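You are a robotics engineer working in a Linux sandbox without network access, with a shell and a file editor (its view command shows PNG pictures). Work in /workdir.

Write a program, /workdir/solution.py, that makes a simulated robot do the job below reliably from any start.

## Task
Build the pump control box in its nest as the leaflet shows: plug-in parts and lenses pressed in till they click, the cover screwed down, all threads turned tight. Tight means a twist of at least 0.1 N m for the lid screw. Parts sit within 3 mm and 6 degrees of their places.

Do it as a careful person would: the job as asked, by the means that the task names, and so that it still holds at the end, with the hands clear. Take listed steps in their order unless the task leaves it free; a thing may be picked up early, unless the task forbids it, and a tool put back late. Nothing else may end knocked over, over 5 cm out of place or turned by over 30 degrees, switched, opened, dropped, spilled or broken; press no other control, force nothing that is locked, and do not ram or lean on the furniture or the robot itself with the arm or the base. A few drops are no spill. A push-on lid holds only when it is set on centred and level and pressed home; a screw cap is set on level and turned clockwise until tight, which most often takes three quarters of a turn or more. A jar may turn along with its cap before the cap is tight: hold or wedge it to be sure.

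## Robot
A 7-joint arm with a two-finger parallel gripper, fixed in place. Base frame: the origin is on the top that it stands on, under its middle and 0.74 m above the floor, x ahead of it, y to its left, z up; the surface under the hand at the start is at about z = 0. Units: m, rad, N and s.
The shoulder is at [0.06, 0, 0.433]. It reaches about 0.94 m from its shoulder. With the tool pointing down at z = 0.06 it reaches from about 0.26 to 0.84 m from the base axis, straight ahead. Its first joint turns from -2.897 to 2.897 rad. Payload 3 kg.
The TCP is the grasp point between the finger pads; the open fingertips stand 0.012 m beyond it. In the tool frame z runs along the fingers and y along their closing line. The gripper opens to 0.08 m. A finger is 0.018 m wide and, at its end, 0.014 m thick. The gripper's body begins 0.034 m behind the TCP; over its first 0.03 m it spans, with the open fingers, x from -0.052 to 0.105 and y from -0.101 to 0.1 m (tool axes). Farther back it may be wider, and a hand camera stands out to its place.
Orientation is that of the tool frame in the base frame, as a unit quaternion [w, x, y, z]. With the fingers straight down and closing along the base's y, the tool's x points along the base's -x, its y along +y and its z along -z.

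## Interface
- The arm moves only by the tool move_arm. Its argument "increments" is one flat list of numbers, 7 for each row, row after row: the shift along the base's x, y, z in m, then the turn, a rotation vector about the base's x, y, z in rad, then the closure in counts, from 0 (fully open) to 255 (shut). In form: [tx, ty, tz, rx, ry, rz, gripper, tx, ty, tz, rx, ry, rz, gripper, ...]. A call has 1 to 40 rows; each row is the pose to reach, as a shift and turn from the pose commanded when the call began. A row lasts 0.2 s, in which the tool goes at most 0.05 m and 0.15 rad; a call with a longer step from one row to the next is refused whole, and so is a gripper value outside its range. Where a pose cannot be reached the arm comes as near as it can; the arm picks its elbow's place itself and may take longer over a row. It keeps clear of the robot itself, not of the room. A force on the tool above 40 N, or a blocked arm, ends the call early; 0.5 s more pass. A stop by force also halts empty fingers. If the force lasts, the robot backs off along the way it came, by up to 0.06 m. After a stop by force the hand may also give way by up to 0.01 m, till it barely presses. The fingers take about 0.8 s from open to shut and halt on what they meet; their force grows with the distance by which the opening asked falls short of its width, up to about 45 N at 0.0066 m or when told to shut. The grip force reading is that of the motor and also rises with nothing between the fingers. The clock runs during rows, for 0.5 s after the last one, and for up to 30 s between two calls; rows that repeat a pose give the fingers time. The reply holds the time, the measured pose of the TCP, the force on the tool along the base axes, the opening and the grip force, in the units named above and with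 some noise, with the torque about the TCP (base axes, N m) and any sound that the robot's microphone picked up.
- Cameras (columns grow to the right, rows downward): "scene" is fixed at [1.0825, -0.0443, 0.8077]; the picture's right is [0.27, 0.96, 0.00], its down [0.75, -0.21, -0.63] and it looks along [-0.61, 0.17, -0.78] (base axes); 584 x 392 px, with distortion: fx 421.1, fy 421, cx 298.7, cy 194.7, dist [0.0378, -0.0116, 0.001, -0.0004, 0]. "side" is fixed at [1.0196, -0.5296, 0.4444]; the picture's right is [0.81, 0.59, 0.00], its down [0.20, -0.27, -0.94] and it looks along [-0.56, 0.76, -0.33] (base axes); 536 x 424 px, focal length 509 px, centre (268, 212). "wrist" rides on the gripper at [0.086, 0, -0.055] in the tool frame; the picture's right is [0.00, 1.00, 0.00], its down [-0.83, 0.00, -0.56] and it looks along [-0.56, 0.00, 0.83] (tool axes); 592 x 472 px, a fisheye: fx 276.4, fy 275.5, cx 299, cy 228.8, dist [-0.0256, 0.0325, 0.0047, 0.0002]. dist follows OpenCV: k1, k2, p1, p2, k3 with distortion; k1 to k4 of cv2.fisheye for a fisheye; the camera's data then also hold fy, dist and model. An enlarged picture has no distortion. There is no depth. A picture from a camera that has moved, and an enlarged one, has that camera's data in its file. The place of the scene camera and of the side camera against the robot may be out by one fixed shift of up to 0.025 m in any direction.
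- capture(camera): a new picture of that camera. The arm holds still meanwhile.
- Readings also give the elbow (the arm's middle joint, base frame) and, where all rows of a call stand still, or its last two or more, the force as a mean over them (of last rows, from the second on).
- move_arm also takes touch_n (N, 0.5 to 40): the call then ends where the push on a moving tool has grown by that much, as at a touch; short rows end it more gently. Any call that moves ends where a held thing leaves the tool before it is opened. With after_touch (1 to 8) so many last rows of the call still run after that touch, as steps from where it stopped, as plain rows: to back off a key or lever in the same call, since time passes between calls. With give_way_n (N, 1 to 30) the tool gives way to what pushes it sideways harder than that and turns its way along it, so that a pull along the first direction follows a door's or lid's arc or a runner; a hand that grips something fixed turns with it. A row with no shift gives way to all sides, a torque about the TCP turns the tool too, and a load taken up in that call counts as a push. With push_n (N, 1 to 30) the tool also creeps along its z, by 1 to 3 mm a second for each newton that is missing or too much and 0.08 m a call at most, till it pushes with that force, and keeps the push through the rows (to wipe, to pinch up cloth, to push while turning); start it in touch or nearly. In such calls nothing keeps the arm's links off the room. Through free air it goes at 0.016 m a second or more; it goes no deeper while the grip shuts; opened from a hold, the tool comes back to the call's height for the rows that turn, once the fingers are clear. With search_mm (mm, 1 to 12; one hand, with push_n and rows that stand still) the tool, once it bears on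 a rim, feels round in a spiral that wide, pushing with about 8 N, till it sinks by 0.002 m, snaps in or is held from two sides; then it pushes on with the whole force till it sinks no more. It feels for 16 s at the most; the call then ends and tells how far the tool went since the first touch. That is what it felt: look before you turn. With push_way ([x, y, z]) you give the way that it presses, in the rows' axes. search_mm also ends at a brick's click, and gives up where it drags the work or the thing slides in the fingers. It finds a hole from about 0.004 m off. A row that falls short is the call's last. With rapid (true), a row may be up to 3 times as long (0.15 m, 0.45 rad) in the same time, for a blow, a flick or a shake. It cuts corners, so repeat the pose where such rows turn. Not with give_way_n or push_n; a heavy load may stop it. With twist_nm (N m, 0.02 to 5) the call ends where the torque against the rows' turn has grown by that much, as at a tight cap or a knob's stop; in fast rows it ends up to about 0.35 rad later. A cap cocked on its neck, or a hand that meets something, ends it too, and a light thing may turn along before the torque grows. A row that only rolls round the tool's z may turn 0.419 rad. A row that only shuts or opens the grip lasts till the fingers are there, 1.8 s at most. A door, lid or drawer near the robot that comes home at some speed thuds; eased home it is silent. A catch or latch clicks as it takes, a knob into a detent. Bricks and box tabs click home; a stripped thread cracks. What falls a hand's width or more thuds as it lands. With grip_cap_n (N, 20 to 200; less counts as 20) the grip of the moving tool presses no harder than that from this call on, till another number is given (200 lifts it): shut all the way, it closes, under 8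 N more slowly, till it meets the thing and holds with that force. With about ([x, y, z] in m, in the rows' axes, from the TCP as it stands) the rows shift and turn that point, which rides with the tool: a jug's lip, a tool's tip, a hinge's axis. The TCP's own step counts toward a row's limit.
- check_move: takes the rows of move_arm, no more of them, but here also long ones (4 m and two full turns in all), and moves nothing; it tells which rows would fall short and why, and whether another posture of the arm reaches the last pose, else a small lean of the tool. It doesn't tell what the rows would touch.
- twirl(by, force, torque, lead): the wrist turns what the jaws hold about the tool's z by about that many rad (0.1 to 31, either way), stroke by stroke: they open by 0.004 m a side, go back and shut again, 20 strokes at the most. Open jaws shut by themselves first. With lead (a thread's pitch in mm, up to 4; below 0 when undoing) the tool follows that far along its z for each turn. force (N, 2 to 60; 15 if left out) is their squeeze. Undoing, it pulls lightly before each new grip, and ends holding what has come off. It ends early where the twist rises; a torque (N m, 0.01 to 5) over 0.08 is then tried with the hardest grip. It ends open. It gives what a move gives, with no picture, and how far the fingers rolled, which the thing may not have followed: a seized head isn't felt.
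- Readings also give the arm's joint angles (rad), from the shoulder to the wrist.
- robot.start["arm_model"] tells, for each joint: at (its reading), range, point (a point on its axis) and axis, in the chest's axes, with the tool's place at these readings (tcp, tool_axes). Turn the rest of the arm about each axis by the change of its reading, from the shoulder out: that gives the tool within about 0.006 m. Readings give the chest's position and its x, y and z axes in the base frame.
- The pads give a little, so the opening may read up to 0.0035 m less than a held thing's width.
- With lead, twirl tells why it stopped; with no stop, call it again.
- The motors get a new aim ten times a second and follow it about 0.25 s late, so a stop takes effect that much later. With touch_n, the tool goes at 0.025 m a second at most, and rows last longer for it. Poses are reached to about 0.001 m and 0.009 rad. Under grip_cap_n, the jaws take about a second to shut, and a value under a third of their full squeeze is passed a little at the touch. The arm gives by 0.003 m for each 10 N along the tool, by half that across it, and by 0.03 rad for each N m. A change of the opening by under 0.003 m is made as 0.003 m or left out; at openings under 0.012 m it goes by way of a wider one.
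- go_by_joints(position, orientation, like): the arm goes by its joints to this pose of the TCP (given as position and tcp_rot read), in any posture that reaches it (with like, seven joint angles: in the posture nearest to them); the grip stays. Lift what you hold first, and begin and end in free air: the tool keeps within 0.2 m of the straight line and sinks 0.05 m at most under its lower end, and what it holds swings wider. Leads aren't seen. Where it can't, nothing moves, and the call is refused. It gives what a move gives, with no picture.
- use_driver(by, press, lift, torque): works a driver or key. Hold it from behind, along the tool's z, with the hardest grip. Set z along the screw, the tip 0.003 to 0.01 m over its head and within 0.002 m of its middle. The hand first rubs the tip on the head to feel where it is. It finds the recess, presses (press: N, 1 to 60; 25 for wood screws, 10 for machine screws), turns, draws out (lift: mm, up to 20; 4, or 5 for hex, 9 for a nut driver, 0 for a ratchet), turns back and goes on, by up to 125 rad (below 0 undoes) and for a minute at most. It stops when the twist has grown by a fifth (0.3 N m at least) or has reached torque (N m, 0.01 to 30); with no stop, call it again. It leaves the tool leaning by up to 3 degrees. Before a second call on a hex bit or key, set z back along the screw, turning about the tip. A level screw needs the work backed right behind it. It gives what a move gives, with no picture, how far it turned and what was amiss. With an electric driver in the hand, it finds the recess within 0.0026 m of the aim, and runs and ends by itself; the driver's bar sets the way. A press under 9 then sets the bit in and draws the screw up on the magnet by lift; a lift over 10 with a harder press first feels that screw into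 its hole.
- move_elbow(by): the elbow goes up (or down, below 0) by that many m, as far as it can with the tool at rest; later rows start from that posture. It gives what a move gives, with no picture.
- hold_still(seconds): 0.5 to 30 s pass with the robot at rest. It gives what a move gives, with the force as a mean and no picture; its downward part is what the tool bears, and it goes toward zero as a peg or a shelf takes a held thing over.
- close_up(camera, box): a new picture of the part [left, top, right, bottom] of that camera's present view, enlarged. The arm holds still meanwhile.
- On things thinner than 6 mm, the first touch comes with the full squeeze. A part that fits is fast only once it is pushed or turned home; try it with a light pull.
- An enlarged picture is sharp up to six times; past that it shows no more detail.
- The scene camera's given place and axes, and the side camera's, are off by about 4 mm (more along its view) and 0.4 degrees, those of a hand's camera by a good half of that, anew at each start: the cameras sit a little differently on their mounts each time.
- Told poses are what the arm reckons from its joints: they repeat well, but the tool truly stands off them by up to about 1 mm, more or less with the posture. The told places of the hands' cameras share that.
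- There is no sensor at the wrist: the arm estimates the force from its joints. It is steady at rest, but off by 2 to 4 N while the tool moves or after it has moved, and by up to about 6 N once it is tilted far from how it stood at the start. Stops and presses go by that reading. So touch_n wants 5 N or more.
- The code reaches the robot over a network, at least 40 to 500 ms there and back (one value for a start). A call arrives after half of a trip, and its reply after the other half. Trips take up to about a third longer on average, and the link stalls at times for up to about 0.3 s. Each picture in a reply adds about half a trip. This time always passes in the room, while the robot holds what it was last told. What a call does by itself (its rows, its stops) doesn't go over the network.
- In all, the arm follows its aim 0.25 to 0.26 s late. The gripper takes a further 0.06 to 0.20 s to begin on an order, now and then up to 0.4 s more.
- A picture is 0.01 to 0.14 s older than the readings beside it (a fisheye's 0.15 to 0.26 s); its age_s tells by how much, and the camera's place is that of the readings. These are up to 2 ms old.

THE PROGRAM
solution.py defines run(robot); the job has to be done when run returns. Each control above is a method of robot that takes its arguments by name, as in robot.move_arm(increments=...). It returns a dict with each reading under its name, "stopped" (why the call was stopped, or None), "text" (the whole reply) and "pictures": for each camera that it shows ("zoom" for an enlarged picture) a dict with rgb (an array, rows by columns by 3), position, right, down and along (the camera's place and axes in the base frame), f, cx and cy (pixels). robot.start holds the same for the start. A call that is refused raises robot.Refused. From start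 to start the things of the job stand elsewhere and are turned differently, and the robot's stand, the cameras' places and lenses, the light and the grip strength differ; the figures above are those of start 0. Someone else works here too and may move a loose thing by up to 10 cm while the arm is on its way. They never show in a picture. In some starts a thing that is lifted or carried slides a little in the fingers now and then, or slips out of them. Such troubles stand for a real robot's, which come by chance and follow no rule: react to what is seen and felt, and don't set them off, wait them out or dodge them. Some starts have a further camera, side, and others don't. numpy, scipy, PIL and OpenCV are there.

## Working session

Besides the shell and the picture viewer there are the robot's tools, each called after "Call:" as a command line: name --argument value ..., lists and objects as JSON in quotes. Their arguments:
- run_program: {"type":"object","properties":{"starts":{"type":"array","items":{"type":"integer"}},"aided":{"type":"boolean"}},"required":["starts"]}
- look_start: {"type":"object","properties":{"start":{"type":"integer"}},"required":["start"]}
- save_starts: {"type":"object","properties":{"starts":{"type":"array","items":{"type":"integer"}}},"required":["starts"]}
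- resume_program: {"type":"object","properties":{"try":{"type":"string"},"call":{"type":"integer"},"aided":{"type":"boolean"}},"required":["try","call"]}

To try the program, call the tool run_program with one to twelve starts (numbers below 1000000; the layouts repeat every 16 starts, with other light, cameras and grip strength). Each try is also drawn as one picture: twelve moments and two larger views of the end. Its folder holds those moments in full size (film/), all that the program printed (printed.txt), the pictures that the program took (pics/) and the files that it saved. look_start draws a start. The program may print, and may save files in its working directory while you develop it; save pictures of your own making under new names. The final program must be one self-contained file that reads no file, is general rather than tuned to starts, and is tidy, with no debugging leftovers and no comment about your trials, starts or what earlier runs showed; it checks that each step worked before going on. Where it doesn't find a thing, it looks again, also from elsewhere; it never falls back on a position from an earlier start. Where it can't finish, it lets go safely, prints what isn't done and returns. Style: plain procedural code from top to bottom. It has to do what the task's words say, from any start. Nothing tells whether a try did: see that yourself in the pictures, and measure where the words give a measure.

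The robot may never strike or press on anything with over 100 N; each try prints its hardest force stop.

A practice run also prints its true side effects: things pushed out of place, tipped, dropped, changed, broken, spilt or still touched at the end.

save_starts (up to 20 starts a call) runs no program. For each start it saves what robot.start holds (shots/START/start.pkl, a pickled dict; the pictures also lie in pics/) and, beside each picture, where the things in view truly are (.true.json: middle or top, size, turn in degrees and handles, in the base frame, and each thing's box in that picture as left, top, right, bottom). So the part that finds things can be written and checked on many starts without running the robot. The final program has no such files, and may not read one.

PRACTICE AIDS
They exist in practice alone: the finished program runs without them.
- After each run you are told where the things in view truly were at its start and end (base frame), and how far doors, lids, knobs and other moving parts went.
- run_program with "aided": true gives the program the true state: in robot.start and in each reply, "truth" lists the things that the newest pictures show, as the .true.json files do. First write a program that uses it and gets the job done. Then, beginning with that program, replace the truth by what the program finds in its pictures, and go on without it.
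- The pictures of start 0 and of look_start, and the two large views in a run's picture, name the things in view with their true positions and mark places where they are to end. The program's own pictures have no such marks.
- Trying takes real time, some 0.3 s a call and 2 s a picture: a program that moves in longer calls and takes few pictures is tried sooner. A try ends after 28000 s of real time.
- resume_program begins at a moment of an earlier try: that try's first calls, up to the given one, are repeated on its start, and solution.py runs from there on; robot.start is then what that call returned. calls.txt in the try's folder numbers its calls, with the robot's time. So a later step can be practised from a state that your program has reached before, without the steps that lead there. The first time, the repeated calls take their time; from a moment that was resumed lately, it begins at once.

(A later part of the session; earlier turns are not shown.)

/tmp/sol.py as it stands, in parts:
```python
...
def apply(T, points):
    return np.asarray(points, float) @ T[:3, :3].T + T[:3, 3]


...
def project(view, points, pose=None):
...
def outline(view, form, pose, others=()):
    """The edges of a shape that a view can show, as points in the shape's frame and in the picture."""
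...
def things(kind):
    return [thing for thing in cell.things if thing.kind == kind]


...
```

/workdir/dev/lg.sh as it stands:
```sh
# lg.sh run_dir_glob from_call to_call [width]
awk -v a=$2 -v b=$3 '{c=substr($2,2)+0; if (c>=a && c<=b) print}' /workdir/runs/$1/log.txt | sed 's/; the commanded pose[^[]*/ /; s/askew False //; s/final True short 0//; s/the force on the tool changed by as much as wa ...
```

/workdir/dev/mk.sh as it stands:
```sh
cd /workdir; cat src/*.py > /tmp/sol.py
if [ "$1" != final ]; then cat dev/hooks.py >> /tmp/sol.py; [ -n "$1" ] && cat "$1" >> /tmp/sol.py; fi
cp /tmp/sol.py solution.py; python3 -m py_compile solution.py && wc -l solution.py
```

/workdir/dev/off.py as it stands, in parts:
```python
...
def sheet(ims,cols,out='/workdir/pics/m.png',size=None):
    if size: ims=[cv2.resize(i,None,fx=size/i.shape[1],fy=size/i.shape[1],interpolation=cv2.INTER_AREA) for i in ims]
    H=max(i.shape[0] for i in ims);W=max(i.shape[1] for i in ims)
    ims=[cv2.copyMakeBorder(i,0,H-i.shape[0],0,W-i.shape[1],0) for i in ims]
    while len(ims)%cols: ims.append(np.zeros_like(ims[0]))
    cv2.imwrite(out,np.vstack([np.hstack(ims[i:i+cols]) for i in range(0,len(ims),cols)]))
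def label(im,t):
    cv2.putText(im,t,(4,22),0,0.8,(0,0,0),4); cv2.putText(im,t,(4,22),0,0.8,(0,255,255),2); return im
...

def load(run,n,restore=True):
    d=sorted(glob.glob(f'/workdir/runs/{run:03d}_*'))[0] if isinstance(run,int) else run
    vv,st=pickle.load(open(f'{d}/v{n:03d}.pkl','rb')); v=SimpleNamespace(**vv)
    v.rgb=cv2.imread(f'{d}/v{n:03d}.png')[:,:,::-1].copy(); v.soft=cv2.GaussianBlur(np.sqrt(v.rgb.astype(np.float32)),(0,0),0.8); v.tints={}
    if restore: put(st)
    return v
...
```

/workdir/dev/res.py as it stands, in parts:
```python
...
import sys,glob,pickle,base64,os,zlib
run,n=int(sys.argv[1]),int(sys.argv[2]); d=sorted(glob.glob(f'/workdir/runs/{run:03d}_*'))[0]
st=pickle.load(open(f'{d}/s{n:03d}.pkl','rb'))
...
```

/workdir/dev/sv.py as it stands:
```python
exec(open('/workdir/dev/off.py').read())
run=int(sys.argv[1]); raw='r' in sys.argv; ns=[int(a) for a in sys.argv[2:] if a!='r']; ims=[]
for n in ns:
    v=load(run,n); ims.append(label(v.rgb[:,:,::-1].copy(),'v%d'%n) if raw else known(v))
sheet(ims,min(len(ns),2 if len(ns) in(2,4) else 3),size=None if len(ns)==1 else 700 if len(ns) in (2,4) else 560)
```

```bash
cd /workdir; sh dev/lg.sh 028_start3 0 2000 150
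```

```text
 26 c15 fit calibrate base v7 0.89/1.00 [-0.7 1.1 0. 0. 0. -0.1]
 26 c15 fit calibrate base v7 0.68/1.00 [ 0.7 -1.2 0. 0. 0. -0.1]
 26 c15 calibrate 3 base [450.4 264.1 0. 0.2] eye [ 1.7 -0.2 1.7] [-0.08, -0.09, -0.05] mounts [ 85.9 -0.3 -55.1 84.8 0. -55.3 85.7 0.7 -55.3] 
 33 c18 scan v17 cover[-21 387 0 24]; leaflet[351 477 135 8]; board[214 282 0 -11]; strip[628 299 0 0]; green lens[628 299 4 0]; red lens[673 299 4 0]
 52 c28 scan v27 driver[862 284 0 180] (0.3s)
 56 c31 scan v30 module[699 246 0 33]; motor plug[625 106 0 -19]; mains plug[649 155 0 -4]; fuse[852 92 0 39]; fuse[724 129 0 144]; grommet[ 750 213 0
 68 c34 scan v33 relay[628 257 0 157]; LOST grommet; sensor plug[752 213 0 6] (7.3s)
 91 c42 scan v41 grommet[262 85 0 150]; grommet[331 119 0 0]; grommet[223 137 0 168] (3.7s)
 118 c57 fit calibrate base v7 0.80/0.94 [-0. 0.4 -0.1 0. 0. -0. ]
 118 c57 fit calibrate base v7 0.59/0.94 [ 0.1 -0.3 -0. 0. 0. -0. ]
 118 c57 calibrate 7 base [450.4 264.4 -0. 0.2] eye [2.2 0.5 1.7] [0.02, -0.19, -0.09] mounts [ 85.9 -0.3 -55.1 84.8 0. -55.3 85.7 0.7 -55.3] 
 118 c57 ==== grommet real 106
 118 c57 choose_grip grommet at [331.3 118.6 0. -0.4] yaw -0 pitch 0 w 11 d 12 open 23 
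 123 c60 choose_grip grommet at [331.4 120.5 0. -0.6] yaw -1 pitch 0 w 11 d 12 open 23 
 132 c64 take gap 10.1 
 136 c67 check_grip v66 kept 0.82 slid 0.83 [-0.1 0.1 -0. ] [ 0. -0. -0.]
 136 c67 fit line_up base v66 0.82/0.40 [-0.2 0.9 0. 0. 0. -0.1]
 145 c72 press 6 [403.8 190.8 31.8] F [-2.1 -2.2 5. ] 
 145 c72 feel_in proud -0.4 
 147 c73 press 14 [404. 191. 31.8] F [-4.3 -3.5 13.8] 
 155 c79 see_in_seat v78 0.82 [ 0.1 -0.4 0.2 -0.1 -0. -0. ] 
 155 c79 ==== grommet real 136
 155 c79 choose_grip grommet at [262.4 87. 0. 150.6] yaw -29 pitch 10 w 11 d 12 open 23 
 159 c82 choose_grip grommet at [262.5 87.3 0. 150.6] yaw -29 pitch 10 w 11 d 12 open 23 
 167 c86 take gap 10.5 
 171 c89 check_grip v88 kept 0.78 slid 0.78 [-0.1 0.1 -0. ] [0. 0. 0.]
 171 c89 fit line_up base v88 0.87/0.24 [-0.2 -0.3 0. 0. 0. 0.1]
 179 c92 press 6 [451.7 190.6 30.9] F [-0.1 -0.7 5.1] 
 179 c92 feel_in proud -0.3 
 181 c93 press 14 [452.2 190.6 30.8] F [-2.5 -1.6 13.8] 
 189 c99 see_in_seat v98 0.77 [-0.1 -0. 0.4 0.1 0. -0. ] 
 189 c99 ==== grommet real 165
 189 c99 choose_grip grommet at [222.7 138.8 0. 168. ] yaw -12 pitch 20 w 11 d 8 open 23 
 195 c103 choose_grip grommet at [222.7 139. 0. 168.2] yaw 168 pitch -10 w 11 d 12 open 23 
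 203 c107 choose_grip grommet at [222. 137.7 0. 168.1] yaw 168 pitch -10 w 11 d 12 open 23 
 212 c111 take gap 10.5 
 221 c116 check_grip v115 kept 0.73 slid 0.79 [-0.2 0. 0. ] [-0. 0. -0.]
 221 c116 fit line_up base v115 0.69/0.38 [-0.5 -0.1 0. 0. 0. -0.2]
 229 c119 press 6 [490.2 190.7 31.6] F [-0.9 -0.1 4.9] 
 229 c119 feel_in proud 0.3 
 231 c120 press 14 [490.4 190.9 31.6] F [-0.4 0.5 11.6] 
 239 c126 see_in_seat v125 0.83 [0.4 0.4 0.6 0. 0.1 0.1] 
 239 c126 ==== board real 207
 239 c126 choose_grip board at [212.3 282.6 0. -10.9] yaw -11 pitch 0 w 20 d 14 open 32 
 244 c129 choose_grip board at [211.8 284.5 0. -10.8] yaw -11 pitch 0 w 20 d 14 open 32 
 251 c133 take gap 19.6 
 258 c137 check_grip v136 kept 0.92 slid 0.92 [-0.2 -0. -0. ] [-0. 0. 0.]
 258 c137 fit line_up base v136 0.88/0.29 [ 0.7 -0.3 0. 0. 0. 0.2]
 268 c142 press 6 [450. 269. 45.9] F [ 1.1 -1.3 3.9] 
 268 c142 feel_in proud -0.3 
 270 c143 press 14 [450.4 269.3 45.8] F [-2.8 -2.1 13.3] 
 278 c149 see_in_seat v148 0.84 [ 0.9 0. -0.7 0.2 -0.1 -0.3] 
 288 c154 press 6 [450.6 268.9 59.8] F [ 0.7 -0.4 6.6] 
 290 c155 press 15 [450.7 268.9 59.8] F [-1.5 -1.9 14.5] 
 294 c157 press_with_fingertips -0.2 
 294 c157 ==== relay real 285
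 294 c157 choose_grip relay at [627.6 258. 0. 157.3] yaw -23 pitch 0 w 17 d 14 open 29 
 299 c160 choose_grip relay at [628.2 258.3 0. 156.7] yaw -23 pitch 0 w 17 d 14 open 29 
 307 c164 take gap 16.4 
 311 c167 check_grip v166 kept 0.76 slid 0.77 [ 0.1 0.1 -0. ] [-0. -0. -0.]
 311 c167 fit line_up board v166 0.90/0.60 [ 0.1 -0.3 0. 0. 0. -0.2]
 324 c175 press 6 [500.6 306.3 61.7] F [ 1. -1.1 5.8] 
 324 c175 feel_in proud 6.5 
 328 c177 press 14 [501.2 306.6 59.8] F [-0.3 -1.3 12. ] 
 337 c183 see_in_seat v182 0.93 [-0.2 -0.1 6.3 0. -0.1 -0. ] 
 345 c187 press 6 [496.2 306.9 75.2] F [-1. 0.6 6.6] 
 346 c188 >> row 3: the force on the tool passed its limit at 62 N (the readings are from after the stop) [496.6 307.1 70.2] gap 0.0 [0.9 0.8 1. ]
 346 c188 press 30 [496.6 307.1 70.2] F [0.9 0.8 1. ] 
 350 c190 press_with_fingertips 0.4 
 350 c190 ==== capacitor real 349
 350 c190 choose_grip capacitor at [781.8 127.6 0. 6.4] yaw -30 pitch 0 w 28 d 14 open 40 
 355 c193 choose_grip capacitor at [781.9 128. 0. 1.5] yaw -30 pitch 0 w 28 d 14 open 40 
 363 c197 take gap 26.6 
 368 c200 check_grip v199 kept 0.62 slid 0.70 [-0. -0. -0.] [-0. -0. 0.]
 368 c200 fit line_up board v199 0.83/0.61 [ 1.2 0.4 0. 0. 0. -0.1]
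 377 c204 press 6 [405. 305.1 64.2] F [ 0.1 -0.3 4.8] 
 377 c204 feel_in proud 1.9 
 379 c205 press 14 [405.1 305.2 64.1] F [-1.8 -2.1 13. ] 
 387 c211 see_in_seat v210 0.91 [-0.4 0.4 2.6 -0.1 0. -0. ] 
 396 c215 press 6 [405.2 305. 78.7] F [-1.5 -0.7 5.9] 
 399 c216 >> None snap [405.2 305. 77.5] gap 0.0 [-8.8 -5.8 30.3]
 399 c216 press 30 [405.2 305. 77.5] F [-8.8 -5.8 30.3] 
 403 c218 press_with_fingertips 0.8 
 403 c218 ==== module real 416
 403 c218 choose_grip module at [699.2 247.7 0. 34.2] yaw 34 pitch 0 w 8 d 14 open 20 
 407 c221 choose_grip module at [699.4 247.8 0. 33.3] yaw 33 pitch 0 w 8 d 14 open 20 
 415 c225 take gap 7.3 
 420 c228 check_grip v227 kept 0.86 slid 0.86 [-0.2 -0. 0. ] [ 0. 0. -0.]
 420 c228 fit line_up board v227 0.90/0.87 [-0.1 0.1 0. 0. 0. 0.1]
 431 c234 press 6 [452.1 308.8 56.6] F [-0.7 -1. 5.6] 
 431 c234 feel_in proud 5.4 
 433 c235 >> None snap [452.2 309.1 51.5] gap 7.3 [-5.4 -3.4 13.6]
 436 c236 press 14 [452.2 309.2 51.5] F [-4.7 -3.6 12. ] 
 443 c242 see_in_seat v241 0.83 [-0.1 0.3 1.6 0. 0. -0.2] 
 458 c252 press 6 [451. 309.3 66.4] F [-0.7 -2. 4.4] 
 461 c253 press 30 [451. 309.6 66.3] F [-8. -6.1 29.8] 
 465 c255 press_with_fingertips 0.6 
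 465 c255 ==== fuse real 505
 465 c255 choose_grip fuse at [724.2 129.7 0. 144.8] yaw -35 pitch 0 w 10 d 10 open 22 
 469 c258 choose_grip fuse at [724.4 130.2 0. 145.2] yaw -35 pitch 0 w 10 d 10 open 22 
 477 c262 take gap 9.1 
 483 c265 check_grip v264 kept 0.87 slid 0.88 [-0.2 0.1 0. ] [ 0. -0. 0.]
 483 c265 fit line_up board v264 0.90/0.51 [0.1 0.2 0. 0. 0. 0.1]
 492 c269 press 6 [498.4 269. 52.6] F [ 0.3 -1. 5.7] 
 492 c269 feel_in proud 5.6 
 494 c270 >> None snap [498.2 269.3 47.7] gap 9.1 [-1.7 -0.6 15.9]
 496 c271 press 14 [498.2 269.3 47.7] F [-0.9 0. 13.4] 
 504 c277 see_in_seat v276 0.82 [ 0.5 0.2 1. -0. -0. 0. ] 
 516 c284 press 6 [498.1 269.2 58.3] F [ 2. -1. 4.4] 
 518 c285 press 30 [498.2 269.5 58.1] F [-6.9 -6.7 30.8] 
 522 c287 press_with_fingertips 0.5 
 522 c287 ==== fuse real 579
 522 c287 choose_grip fuse at [851.5 92.3 0. 39.2] yaw 39 pitch -20 w 10 d 14 open 22 final False short 0 
 528 c290 choose_grip fuse at [851.6 93.1 0. 39. ] yaw 39 pitch -20 w 10 d 14 open 22 final False short 0 
 535 c294 take gap 9.5 
 549 c301 choose_grip fuse at [560.8 70.1 0. 53. ] yaw 53 pitch 0 w 10 d 5 open 17 final True short 5 
 554 c305 choose_grip fuse at [560.2 69.3 0. 52.8] yaw 53 pitch 0 w 10 d 5 open 17 final True short 5 
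 563 c309 take gap 8.8 (2.0s)
 568 c313 check_grip v312 kept 0.75 slid 0.80 [-0.5 0.1 -0. ] [ 0. -0. -0.]
 568 c313 fit line_up board v312 0.82/0.58 [ 0.5 0. 0. 0. 0. -0.2]
 579 c319 press 6 [405.7 268.9 58.5] F [ 0.3 -1.3 5.4] 
 579 c319 feel_in proud 6.0 
 584 c324 see_in_seat v323 0.84 [-0.3 0. 6.5 0.1 0. -0.1] 
 595 c328 press 6 [405.9 269.1 63.8] F [-2. -0.1 5.6] 
 598 c329 >> None snap [406.4 269.7 58.4] gap 0.0 [-6.2 -3.2 31.8]
 600 c330 press 30 [406.4 269.8 58.4] F [-5.4 -2.4 29.1] 
 604 c332 press_with_fingertips 0.8 
 604 c332 ==== sensor plug real 670
 604 c332 choose_grip sensor plug at [751.1 213.3 0. 6.4] yaw 6 pitch 0 w 12 d 10 open 24 
 609 c335 choose_grip sensor plug at [750.8 213.5 0. 6.9] yaw 7 pitch 0 w 12 d 10 open 24 
 617 c339 take gap 11.2 
 621 c342 check_grip v341 kept 0.76 slid 0.78 [-0.3 0.1 0. ] [0. 0. 0.]
 621 c342 fit line_up board v341 0.90/0.42 [-1. 0.1 0. 0. 0. 0.4]
 629 c345 press 6 [498. 233.5 55.3] F [ 2.8 -1.8 4.1] 
 629 c345 feel_in proud 6.8 
 631 c346 press 14 [497.9 233.7 54.9] F [-0.6 -3.2 13.5] 
 639 c352 see_in_seat v351 0.67 [ 0.2 -0.1 -0.4 0.1 0. 0. ] 
 648 c356 press 6 [497.3 234. 42.2] F [-2.6 0.4 5.3] 
 650 c357 press 30 [496.9 235.1 41.8] F [-11.8 -0.7 28.8] 
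 654 c359 press_with_fingertips -16.4 
 665 c364 press 6 [496.9 233.2 42.2] F [-0.5 -0.2 5.4] 
 668 c365 press 30 [496.8 235.3 41.9] F [-10.1 -0.4 28. ] 
 673 c368 press_with_fingertips -16.4 
 688 c378 press 6 [497. 233.4 42. ] F [0.2 1.8 5.5] 
 690 c379 press 30 [497.1 236. 41.9] F [-9.1 1.6 29.2] 
 696 c382 press_with_fingertips -16.4 
 697 c384 see_in_seat v383 0.70 [ 0.1 -0. -1.5 0.1 -0. 0. ] 
 697 c384 PRINT sensor plug: it is not home
 700 c386 choose_grip sensor plug at [497.2 233.3 20.3 0.3] yaw 0 pitch 0 w 12 d 10 open 24 
 703 c389 choose_grip sensor plug at [497.6 233.3 20.3 0.5] yaw 0 pitch 0 w 12 d 10 open 24 
 709 c392 PRINT sensor plug: the fingers have not found it
 712 c394 choose_grip sensor plug at [497.6 233.3 20.3 0.5] yaw -180 pitch 0 w 12 d 10 open 24 
 721 c399 choose_grip sensor plug at [497. 232. 20.3 -1.6] yaw 178 pitch 0 w 12 d 10 open 24 
 727 c402 PRINT sensor plug: the fingers have not found it
 730 c404 choose_grip sensor plug at [497. 232. 20.3 -1.6] yaw 88 pitch 0 w 19 d 10 open 31 
 735 c407 choose_grip sensor plug at [ 496.2 224.2 20.3 -179.9] yaw 90 pitch 0 w 19 d 10 open 31 
 741 c410 PRINT sensor plug: the fingers have not found it
 744 c412 choose_grip sensor plug at [ 496.2 224.2 20.3 -179.9] yaw 0 pitch 0 w 12 d 10 open 24 
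 750 c416 choose_grip sensor plug at [497.4 232.1 20.3 179.4] yaw -1 pitch 0 w 12 d 10 open 24 
 756 c419 PRINT sensor plug: the fingers have not found it
 759 c421 choose_grip sensor plug at [497.4 232.1 20.3 179.4] yaw 179 pitch 0 w 12 d 10 open 24 
 768 c425 choose_grip sensor plug at [ 497.4 231.9 20.3 -174.4] yaw -174 pitch 0 w 12 d 10 open 24 
 774 c428 PRINT sensor plug: the fingers have not found it
 776 c430 choose_grip sensor plug at [ 497.4 231.9 20.3 -174.4] yaw 96 pitch 0 w 19 d 10 open 31 
 782 c433 choose_grip sensor plug at [497.6 224.2 20.3 0.5] yaw -179 pitch 0 w 12 d 10 open 24 
 787 c436 choose_grip sensor plug at [502.9 229.4 20.3 90.5] yaw 90 pitch 0 w 12 d 10 open 24 
 793 c439 choose_grip sensor plug at [ 497.3 223.7 20.3 -180. ] yaw -180 pitch 0 w 12 d 7 open 24 
 799 c442 choose_grip sensor plug at [496.5 231.7 20.3 2.3] yaw 92 pitch 0 w 19 d 10 open 31 
 804 c445 choose_grip sensor plug at [ 496.7 224.1 20.3 -179.8] yaw -180 pitch 0 w 12 d 10 open 24 
 810 c448 choose_grip sensor plug at [497.5 231.6 20.3 2.6] yaw 93 pitch 0 w 19 d 10 open 31 
 815 c451 choose_grip sensor plug at [ 497.1 223.9 20.3 -179.7] yaw -180 pitch 0 w 12 d 7 open 24 
 821 c454 PRINT sensor plug: no grip holds good
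 823 c455 choose_grip sensor plug at [502.8 229.3 20.3 -90.3] yaw 90 pitch 0 w 12 d 10 open 24 
 828 c458 choose_grip sensor plug at [497.2 223.9 20.3 0.4] yaw -180 pitch 0 w 12 d 7 open 24 
 834 c461 choose_grip sensor plug at [ 497. 231.3 20.3 -177. ] yaw 93 pitch 0 w 19 d 10 open 31 
 839 c464 choose_grip sensor plug at [ 497.1 224.2 20.3 -179.4] yaw -179 pitch 0 w 12 d 10 open 24 
 845 c467 choose_grip sensor plug at [497. 231.7 20.3 3.3] yaw 93 pitch 0 w 19 d 10 open 31 
 850 c470 choose_grip sensor plug at [ 496.7 224.1 20.3 -179.6] yaw -180 pitch 0 w 12 d 7 open 24 
 857 c474 choose_grip sensor plug at [502.6 229.4 20.3 -89.7] yaw 90 pitch 0 w 12 d 10 open 24 
 863 c477 choose_grip sensor plug at [497.1 223.7 20.3 0. ] yaw -180 pitch 0 w 12 d 7 open 24 
 869 c480 PRINT sensor plug: no grip holds good
 871 c481 choose_grip sensor plug at [506. 231.6 20.3 3.8] yaw -176 pitch 0 w 12 d 10 open 24 
 874 c484 choose_grip sensor plug at [496.8 229. 20.3 109. ] yaw -71 pitch 0 w 12 d 10 open 24 
 886 c489 choose_grip sensor plug at [ 495.6 238.1 20.3 -179.1] yaw 91 pitch 0 w 19 d 10 open 31 
 896 c494 choose_grip sensor plug at [496.5 224.7 20.3 0.1] yaw -180 pitch 0 w 12 d 10 open 24 
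 903 c498 choose_grip sensor plug at [ 497. 231.4 20.3 -177.1] yaw 93 pitch 0 w 19 d 10 open 31 
 908 c501 choose_grip sensor plug at [497.1 224.1 20.3 0.4] yaw -180 pitch 0 w 12 d 7 open 24 
 915 c505 choose_grip sensor plug at [502.6 229.1 20.3 90. ] yaw 90 pitch 0 w 12 d 10 open 24 
 921 c508 choose_grip sensor plug at [ 497.2 223.6 20.3 -179.6] yaw -180 pitch 0 w 12 d 7 open 24 
 926 c511 PRINT sensor plug: no grip holds good
 928 c512 choose_grip sensor plug at [502.8 229.4 20.3 -90.1] yaw 90 pitch 0 w 12 d 10 open 24 
 934 c515 choose_grip sensor plug at [497.3 223.8 20.3 0.4] yaw -180 pitch 0 w 12 d 7 open 24 
 939 c518 choose_grip sensor plug at [ 497. 231.3 20.3 -176.6] yaw 93 pitch 0 w 19 d 10 open 31 
 945 c521 choose_grip sensor plug at [497.2 223.8 20.3 0.3] yaw -180 pitch 0 w 12 d 7 open 24 
 950 c524 choose_grip sensor plug at [502.6 229.2 20.3 90.1] yaw 90 pitch 0 w 12 d 10 open 24 
 956 c527 choose_grip sensor plug at [ 497.2 223.8 20.3 -179.9] yaw -180 pitch 0 w 12 d 7 open 24 
 962 c530 choose_grip sensor plug at [502.5 229.3 20.3 -90. ] yaw 90 pitch 0 w 12 d 10 open 24 
 967 c533 choose_grip sensor plug at [497.1 223.6 20.3 0.2] yaw -180 pitch 0 w 12 d 7 open 24 
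 973 c536 PRINT sensor plug: no grip holds good
 975 c537 choose_grip sensor plug at [505.9 231.7 20.3 3.4] yaw -177 pitch 0 w 12 d 10 open 24 
 978 c540 choose_grip sensor plug at [507.4 233.6 20.3 0.4] yaw -180 pitch 0 w 12 d 10 open 24 
 984 c543 PRINT sensor plug: the fingers have not found it
 986 c545 choose_grip sensor plug at [507.4 233.6 20.3 0.4] yaw 90 pitch 0 w 19 d 10 open 31 
 992 c548 choose_grip sensor plug at [497.2 224.8 20.3 173.1] yaw -7 pitch 0 w 12 d 7 open 24 
 999 c552 choose_grip sensor plug at [ 498.2 226. 20.3 -179.1] yaw 1 pitch 0 w 12 d 10 open 24 
1005 c555 PRINT sensor plug: the fingers have not found it
1005 c555 PRINT Stopped: the sensor plug cannot be built in. Not built in: sensor plug, motor plug, mains plug, cover, screw, screw, green lens, red l
1010 c558 END real 1007
```

```bash
cd /workdir; python3 - <<'E'
import re
for f in ('dev/off.py','dev/res.py','dev/sv.py'):
    s=open(f).read()
    if f.endswith('off.py'):
        s=s.replace("""d=sorted(glob.glob(f'/workdir/runs/{run:03d}_*'))[0] if isinstance(run,int) else run""","""d=rundir(run)""")
        s=s.replace("def load(run,n","""def rundir(run):
    run=str(run)
    if run.startswith('/'): return run
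    a,_,b=run.partition('_')
    return sorted(glob.glob(f'/workdir/runs/{int(a):03d}_start'+(b or '*')))[0]
def load(run,n""")
    if f.endswith('sv.py'): s=s.replace("run=int(sys.argv[1])","run=sys.argv[1]")
    if f.endswith('res.py'):
        s=s.replace("""run,n=int(sys.argv[1]),int(sys.argv[2]); d=sorted(glob.glob(f'/workdir/runs/{run:03d}_*'))[0]""","""a,_,b=sys.argv[1].partition('_'); n=int(sys.argv[2]); d=sorted(glob.glob(f'/workdir/runs/{int(a):03d}_start'+(b or '*')))[0]""")
    open(f,'w').write(s)
E
python3 dev/sv.py 28_3 334 341 351 383; cat runs/028_start3/calls.txt | sed -n '186,190p;344,358p' | cut -c1-260
```

```text
186 345.3 s move_arm
187 346.5 s move_arm
188 349.0 s move_arm
189 350.4 s move_arm
190 353.5 s move_arm
344 628.7 s move_arm
345 631.2 s move_arm
346 633.6 s move_arm
347 634.7 s move_arm
348 636.4 s move_arm
349 637.8 s move_arm
350 639.0 s hold_still
351 639.2 s close_up
352 640.8 s move_arm
353 642.7 s move_arm
354 645.1 s move_arm
355 647.6 s move_arm
356 650.1 s move_arm
357 652.5 s move_arm
358 654.2 s move_arm
```

View /workdir/pics/m.png

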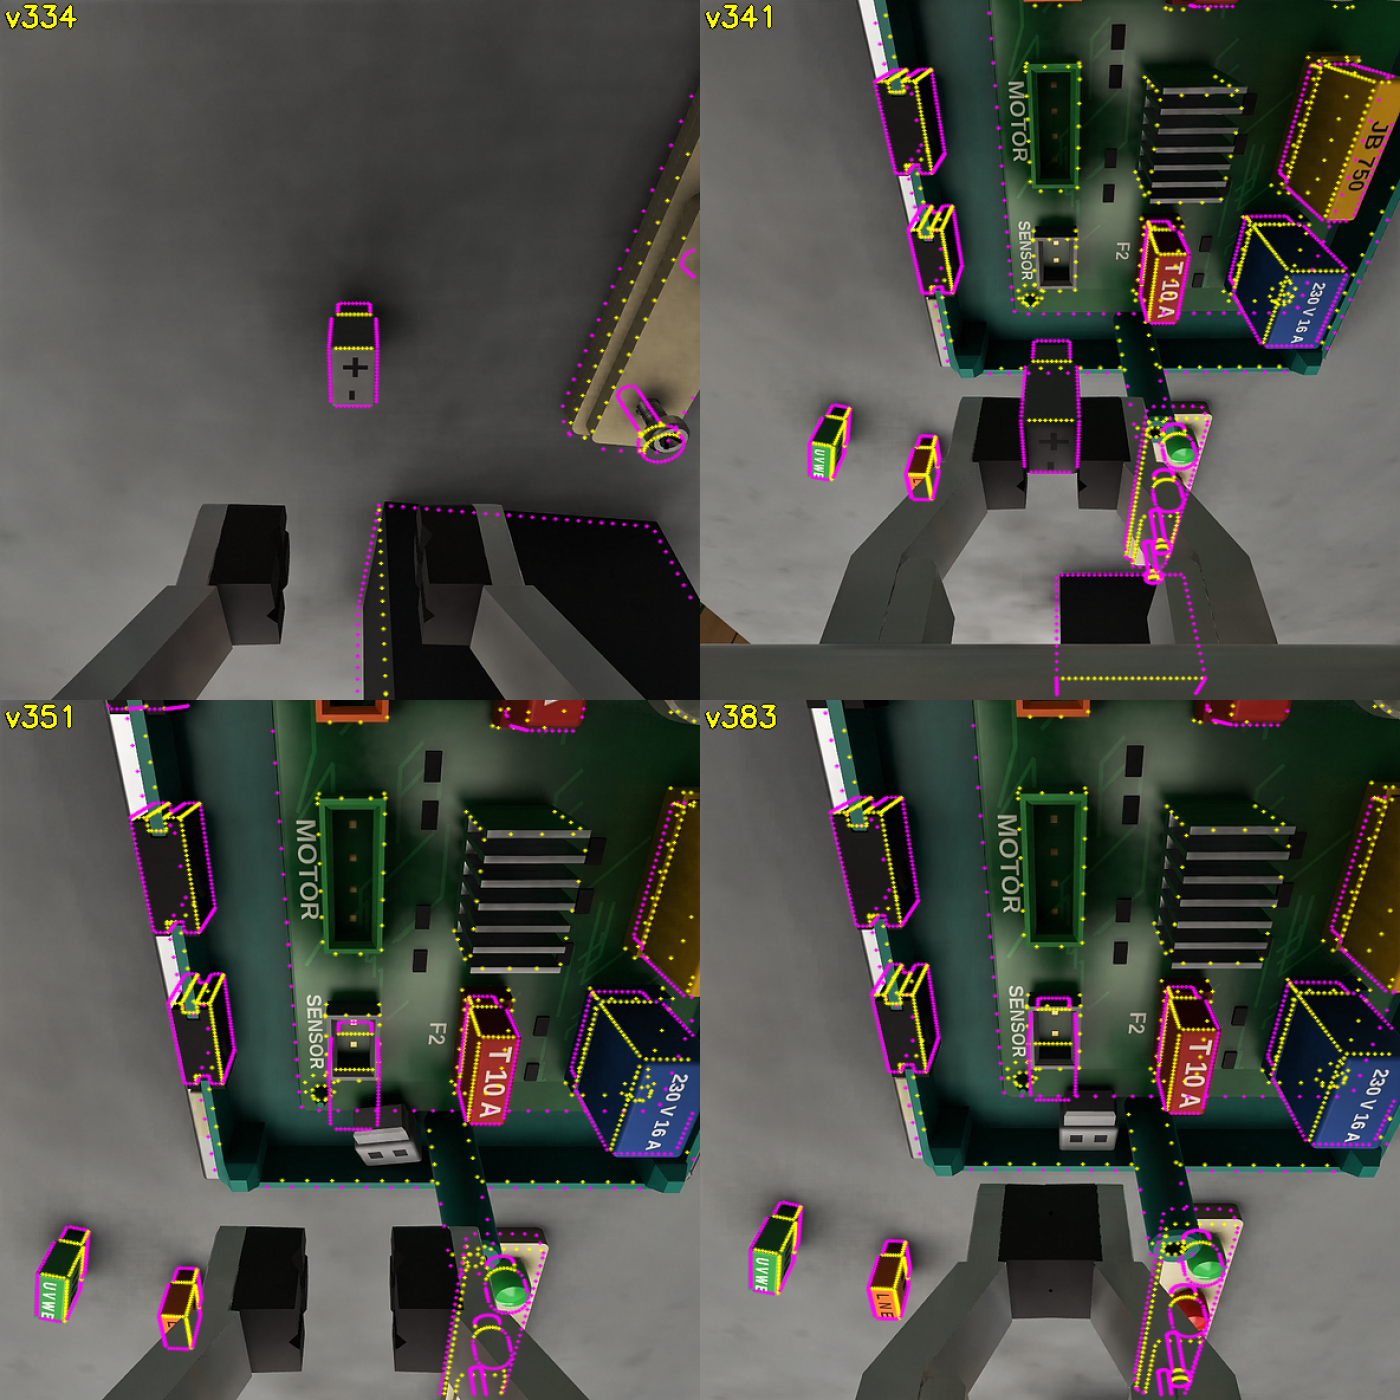

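```bash
cd /workdir; sed -i 's/; the commanded pose\[^\[\]\*/ \//XX/' dev/lg.sh 2>/dev/null; cat > dev/lg.sh <<'E'
# lg.sh run_dir_glob from_call to_call [width]
awk -v a=$2 -v b=$3 '{c=substr($2,2)+0; if (c>=a && c<=b) print}' /workdir/runs/$1/log.txt | sed 's/(the readings are.*stop)//; s/; the commanded pose[^[]* \(snap\|thud\|click\)/ \1/; s/; the commanded pose[^[]*/ /; s/askew False //; s/final True short 0//; s/the force on the tool changed by as much as was asked/TOUCH/; s/the force on the tool passed its limit/LIMIT/; s/stopped in row/row/; s/^ *[0-9]* //; s/press_with_fingertips/tips/; s/choose_grip/grip/; s/  */ /g' | cut -c1-${4:-170}
E
sh dev/lg.sh 028_start8 185 262 130; echo; sh dev/lg.sh 028_start0 690 800 130
```

```text
c185 press 6 [ 568.7 -133.6 62.9] F [0. 0.3 6.1] 
c185 feel_in proud 7.0 
c186 press 14 [ 568.8 -133.7 62.1] F [-2.1 0. 12.7] 
c200 see_in_seat v199 0.70 [ 0.6 0.1 -1.2 0.1 0.1 0.3] 
c204 >> row 2: LIMIT at 47 N [ 571. -134. 83.1] gap 0.0 [ 2.6 -1. 3.1]
c204 PRINT relay: row 2: LIMIT at 47 N 
c206 grip relay at [ 567.6 -132.7 20.7 135.1] yaw -45 pitch 0 w 17 d 14 open 29 
c209 grip relay at [ 571.6 -136.6 20.7 133.8] yaw -46 pitch 0 w 17 d 14 open 29 
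c213 take gap 17.2 
c216 check_grip v215 kept 0.43 slid 0.51 [0. 0. 0.] [0. 0. 0.]
c216 fit line_up board v215 0.87/0.65 [ 1. 0.5 0. 0. 0. -0.3]
c219 press 6 [ 569.2 -134.3 55. ] F [-0.3 2.4 4.8] 
c219 feel_in proud -0.8 
c220 press 14 [ 569.5 -133.9 54.7] F [-3.2 2.9 13.2] 
c226 see_in_seat v225 0.63 [-0.1 1.1 0.6 -0.2 0. 0. ] 
c235 press 6 [ 570.1 -134.4 77.6] F [2.2 3.7 6.2] 
c236 press 30 [ 570.3 -133.7 76.9] F [-7.2 7.1 30.2] 
c238 tips 7.2 
c246 >> row 2: LIMIT at 41 N [ 569.1 -132.4 78. ] gap 3.1 [1.4 0.5 7.7]
c246 PRINT relay: row 2: LIMIT at 41 N 
c248 grip relay at [ 568.4 -134.6 22.5 134.5] yaw -45 pitch 0 w 17 d 14 open 29 
c251 grip relay at [ 576.9 -143.1 22.5 -44.7] yaw -45 pitch 0 w 17 d 14 open 29 
c254 PRINT relay: the fingers have not found it
c256 grip relay at [ 576.9 -143.1 22.5 -44.7] yaw 135 pitch 0 w 17 d 14 open 29 
c261 grip relay at [ 576.1 -137.7 22.5 43.3] yaw 43 pitch 0 w 17 d 14 open 29 

c697 press 6 [423.7 216.1 103.6] F [ 0.2 -2.4 5.4] 
c698 press 30 [423.8 216.1 103.2] F [-6.7 -6.6 30.6] 
c701 tips 3.1 
c707 press 6 [423.4 216.5 103.7] F [-0.4 -0.7 4.7] 
c708 press 30 [423.9 216.3 103.2] F [-3.9 -2.2 28.1] 
c711 tips 3.1 
c713 see_in_seat v712 0.60 [ 0.1 -0.2 2. 0. 0. 0. ] 
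c713 PRINT green lens: it is not home
c715 grip green lens at [423.5 215.7 70.5 -0. ] yaw 128 pitch 0 w 17 d 9 open 29 
c718 grip green lens at [422.5 215. 70.5 4.5] yaw 132 pitch 0 w 17 d 9 open 29 
c722 take gap 17.6 
c725 check_grip v724 kept 0.45 slid 0.49 [0. 0. 0.] [0. 0. 0.]
c725 fit line_up cover v724 0.55/0.59 [ 0.3 1.2 0. 0. 0. -0. ]
c728 press 6 [423.5 216.9 94.8] F [-0.6 -3.7 7.6] 
c728 feel_in proud 3.5 
c729 press 14 [423.6 216.9 94.7] F [-2.1 -4.9 13.5] 
c735 see_in_seat v734 0.55 [-1.1 -0.9 1.4 0. -0. -0. ] 
c742 press 6 [423.7 217.4 104.2] F [-0.6 -2.7 5.6] 
c743 press 30 [423.9 217.4 103.7] F [-5.4 -7.7 30. ] 
c745 tips 3.7 
c752 >> row 5: LIMIT at 51 N [424.4 217.6 104.2] gap 0.0 [1.4 0.2 4.8]
c752 press 6 [424.4 217.6 104.2] F [1.4 0.2 4.8] 
c753 press 30 [424.9 217.6 103.6] F [-8.4 -4.8 29.7] 
c756 tips 3.5 
c759 press 6 [424.1 217.2 104.2] F [ 0.5 -2.6 5.2] 
c760 press 30 [424.5 217.3 103.8] F [-4.5 -7.8 29.7] 
c763 tips 3.9 
c765 see_in_seat v764 0.63 [-0.3 -0. 0.2 -0. -0. -0. ] 
c765 PRINT green lens: it is not home
c767 grip green lens at [423.4 217.1 68.7 -0. ] yaw 87 pitch 0 w 17 d 9 open 29 
c770 grip green lens at [421.3 217.2 68.7 2.3] yaw 89 pitch 0 w 17 d 9 open 29 
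c774 take gap 17.6 
c777 check_grip v776 kept 0.45 slid 0.57 [0. 0. 0.] [0. 0. 0.]
c777 fit line_up cover v776 0.60/0.63 [ 0. -0.1 0. 0. 0. 0.1]
c780 press 6 [424. 217.8 92.6] F [ 2.7 -1.4 5.2] 
c780 feel_in proud 1.0 
c781 press 14 [424.2 218. 92.4] F [-0.6 -3.3 15.6] 
c797 PRINT green lens: it is not in its seat
```

```bash
cd /workdir; for d in runs/02[0-8]_*; do [ -f $d/log.txt ] && awk -v d=$d '/====/{k=$4" "$5} /feel_in/{printf "%s:%s ", substr(k,1,4), $5} END{print " <-" d}' $d/log.txt; done | cut -c1-260
```

```text
cove:1.3 scre:-0.2 scre:14.3  <-runs/025_start2
cove:1.1 scre:-0.2  <-runs/026_start2
cove:1.2 scre:-0.5  <-runs/027_start2
grom:0.2 grom:0.0 grom:0.1 boar:0.2 rela:6.2 capa:1.3 modu:5.1 fuse:6.0 fuse:5.7 sens:6.1 moto:6.3 main:6.7 cove:1.5 scre:-0.8 scre:0.6 gree:1.4 gree:3.5 gree:1.0  <-runs/028_start0
grom:0.0 grom:-0.5 grom:0.3 boar:-0.3 rela:6.9 capa:4.9 modu:6.3 fuse:5.3  <-runs/028_start13
grom:-0.4 grom:-0.3 grom:0.3 boar:-0.3 rela:6.5 capa:1.9 modu:5.4 fuse:5.6 fuse:6.0 sens:6.8  <-runs/028_start3
grom:-0.3 grom:-0.2 grom:13.7 boar:-0.2 rela:7.0 rela:-0.8  <-runs/028_start8
```

```bash
cd /workdir; sh dev/lg.sh 028_start8 160 186 130; ls runs/028_start8/v1[7-9]*.png runs/028_start8/v2[0-5]*.png | xargs -n1 basename | tr '\n' ' '; python3 dev/sv.py 28_8 177 191 199 208 215 225
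```

```text
c160 see_in_seat v159 0.82 [ 0.3 0.1 0. 0.1 0.2 -0.3] 
c168 press 6 [ 509.1 -127.6 59.8] F [-0.6 -1.6 5.9] 
c169 press 15 [ 509.1 -127.6 59.8] F [-3.5 -0.2 15. ] 
c171 tips -0.1 
c171 ==== relay real 277
c171 grip relay at [ 477.7 -292.5 0. 137.5] yaw 137 pitch 0 w 17 d 14 open 29 
c175 grip relay at [ 477. -291.8 0. 136.6] yaw 137 pitch 0 w 17 d 14 open 29 
c179 take gap 16.4 
c182 check_grip v181 kept 0.80 slid 0.82 [ 0.1 -0.1 -0. ] [-0. -0. 0.]
c182 fit line_up board v181 0.78/0.69 [-0.6 0.1 0. 0. 0. 0.1]
c185 press 6 [ 568.7 -133.6 62.9] F [0. 0.3 6.1] 
c185 feel_in proud 7.0 
c186 press 14 [ 568.8 -133.7 62.1] F [-2.1 0. 12.7] 
v174.png v181.png v191.png v196.png v199.png v208.png v215.png v225.png v250.png Traceback (most recent call last):
  File "/workdir/dev/sv.py", line 4, in <module>
    v=load(run,n); ims.append(label(v.rgb[:,:,::-1].copy(),'v%d'%n) if raw else known(v))
  File "<string>", line 79, in load
FileNotFoundError: [Errno 2] No such file or directory: '/workdir/runs/028_start8/v177.pkl'
```

```bash
cd /workdir; python3 dev/sv.py 28_8 r 181 191 196 199 215 225
```

```text
(no output)
```

View /workdir/pics/m.png

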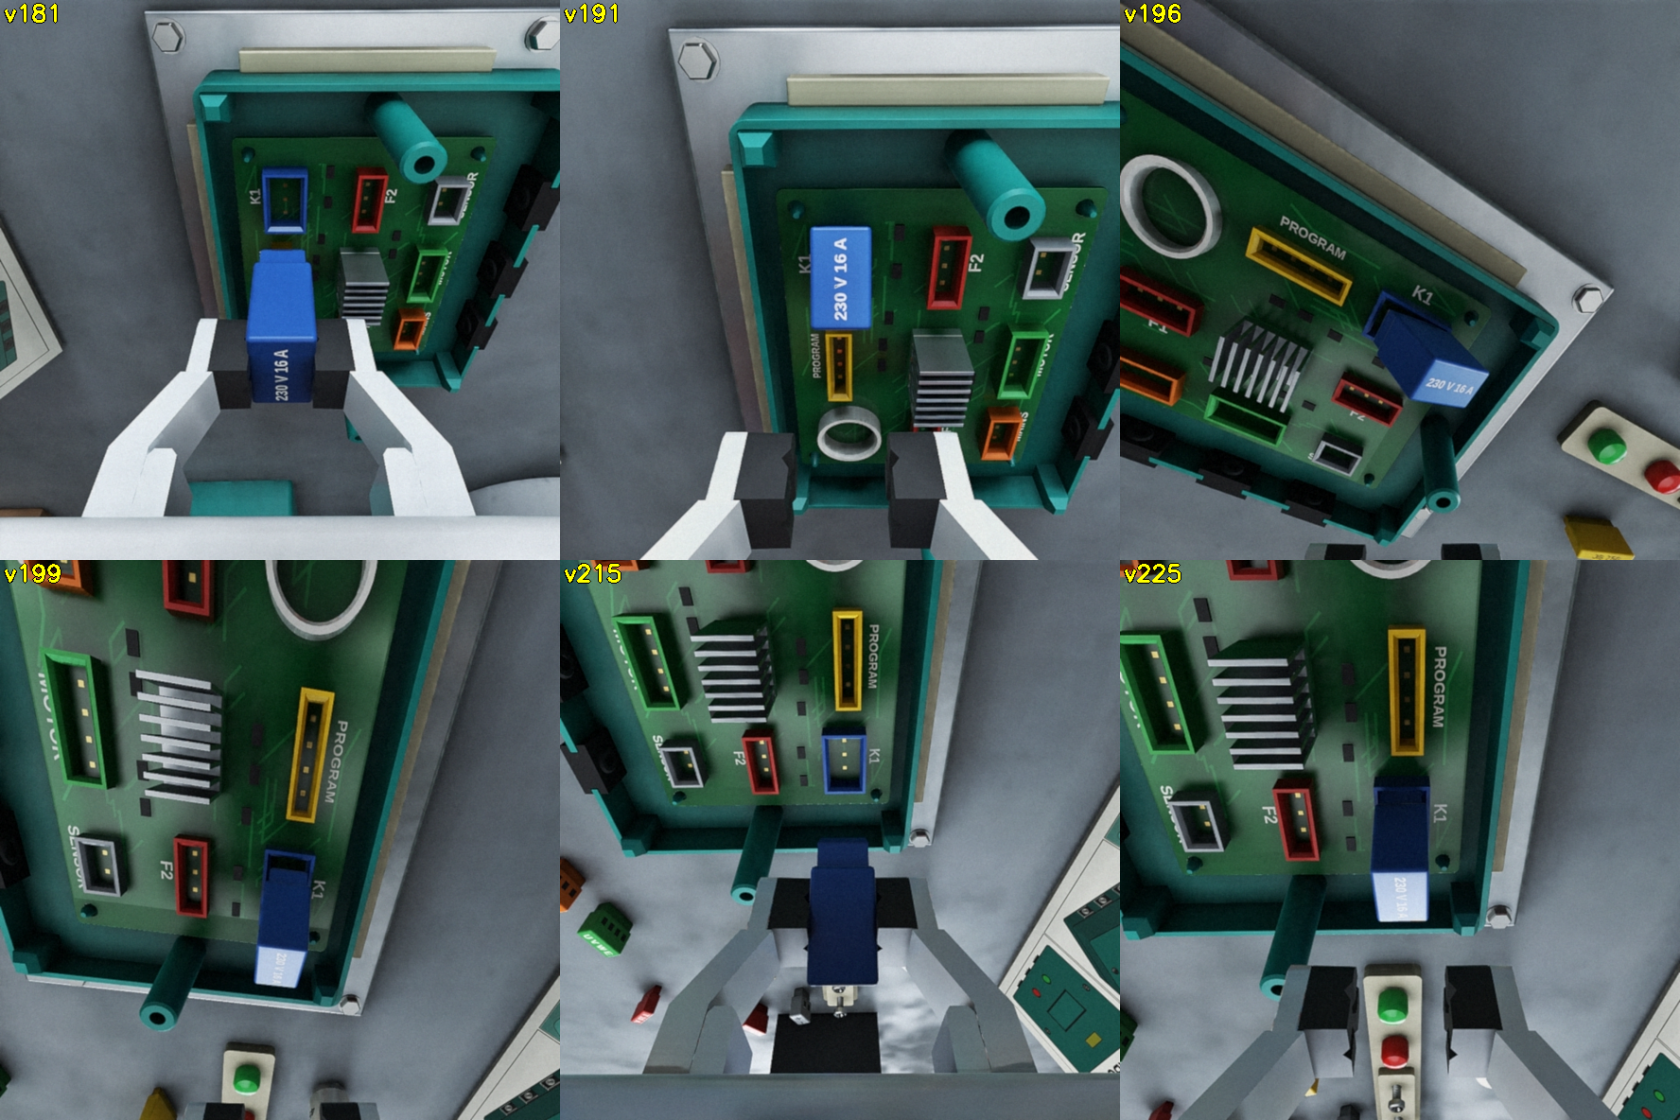

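```bash
cd /workdir; cat > /tmp/z.py <<'E'
exec(open('/workdir/dev/off.py').read())
def crop(run,n,place,r=30,size=520,gain=1.0,over=None):
    v=load(run,n); c=project(v,place); h=r*v.f[0]/norm(place-v.pose[:3,3]); s=size/2/h
    M=np.c_[s*np.eye(2),size/2-s*c]
    im=cv2.warpAffine((255*np.clip(gain*(v.rgb/255.)**0.6,0,1)).astype(np.uint8)[:,:,::-1].copy(),M,(size,size),flags=cv2.INTER_CUBIC)
    for form,pose in (over or []):
        e=outline(v,form,pose)
        for u in e.spots: cv2.circle(im,tuple(((u@M[:,:2].T+M[:,2])*16).astype(int)),16,(255,0,255),-1,cv2.LINE_AA,4)
    return label(im,'v%d'%n)
E
cp /tmp/z.py dev/z.py; cat > /tmp/a.py <<'E'
exec(open('/workdir/dev/z.py').read())
v=load('28_8',196); b=things('board')[0]; p=apply(b.pose,(46,34,20))
sheet([crop('28_8',181,apply(b.pose,(46,34,8)),25),crop('28_8',196,p),crop('28_8',199,p),crop('28_8',191,p),crop('28_8',225,p),crop('28_8',191,apply(b.pose,(46,-4,8)),25)],3)
E
python3 /tmp/a.py
```

```text
(no output)
```

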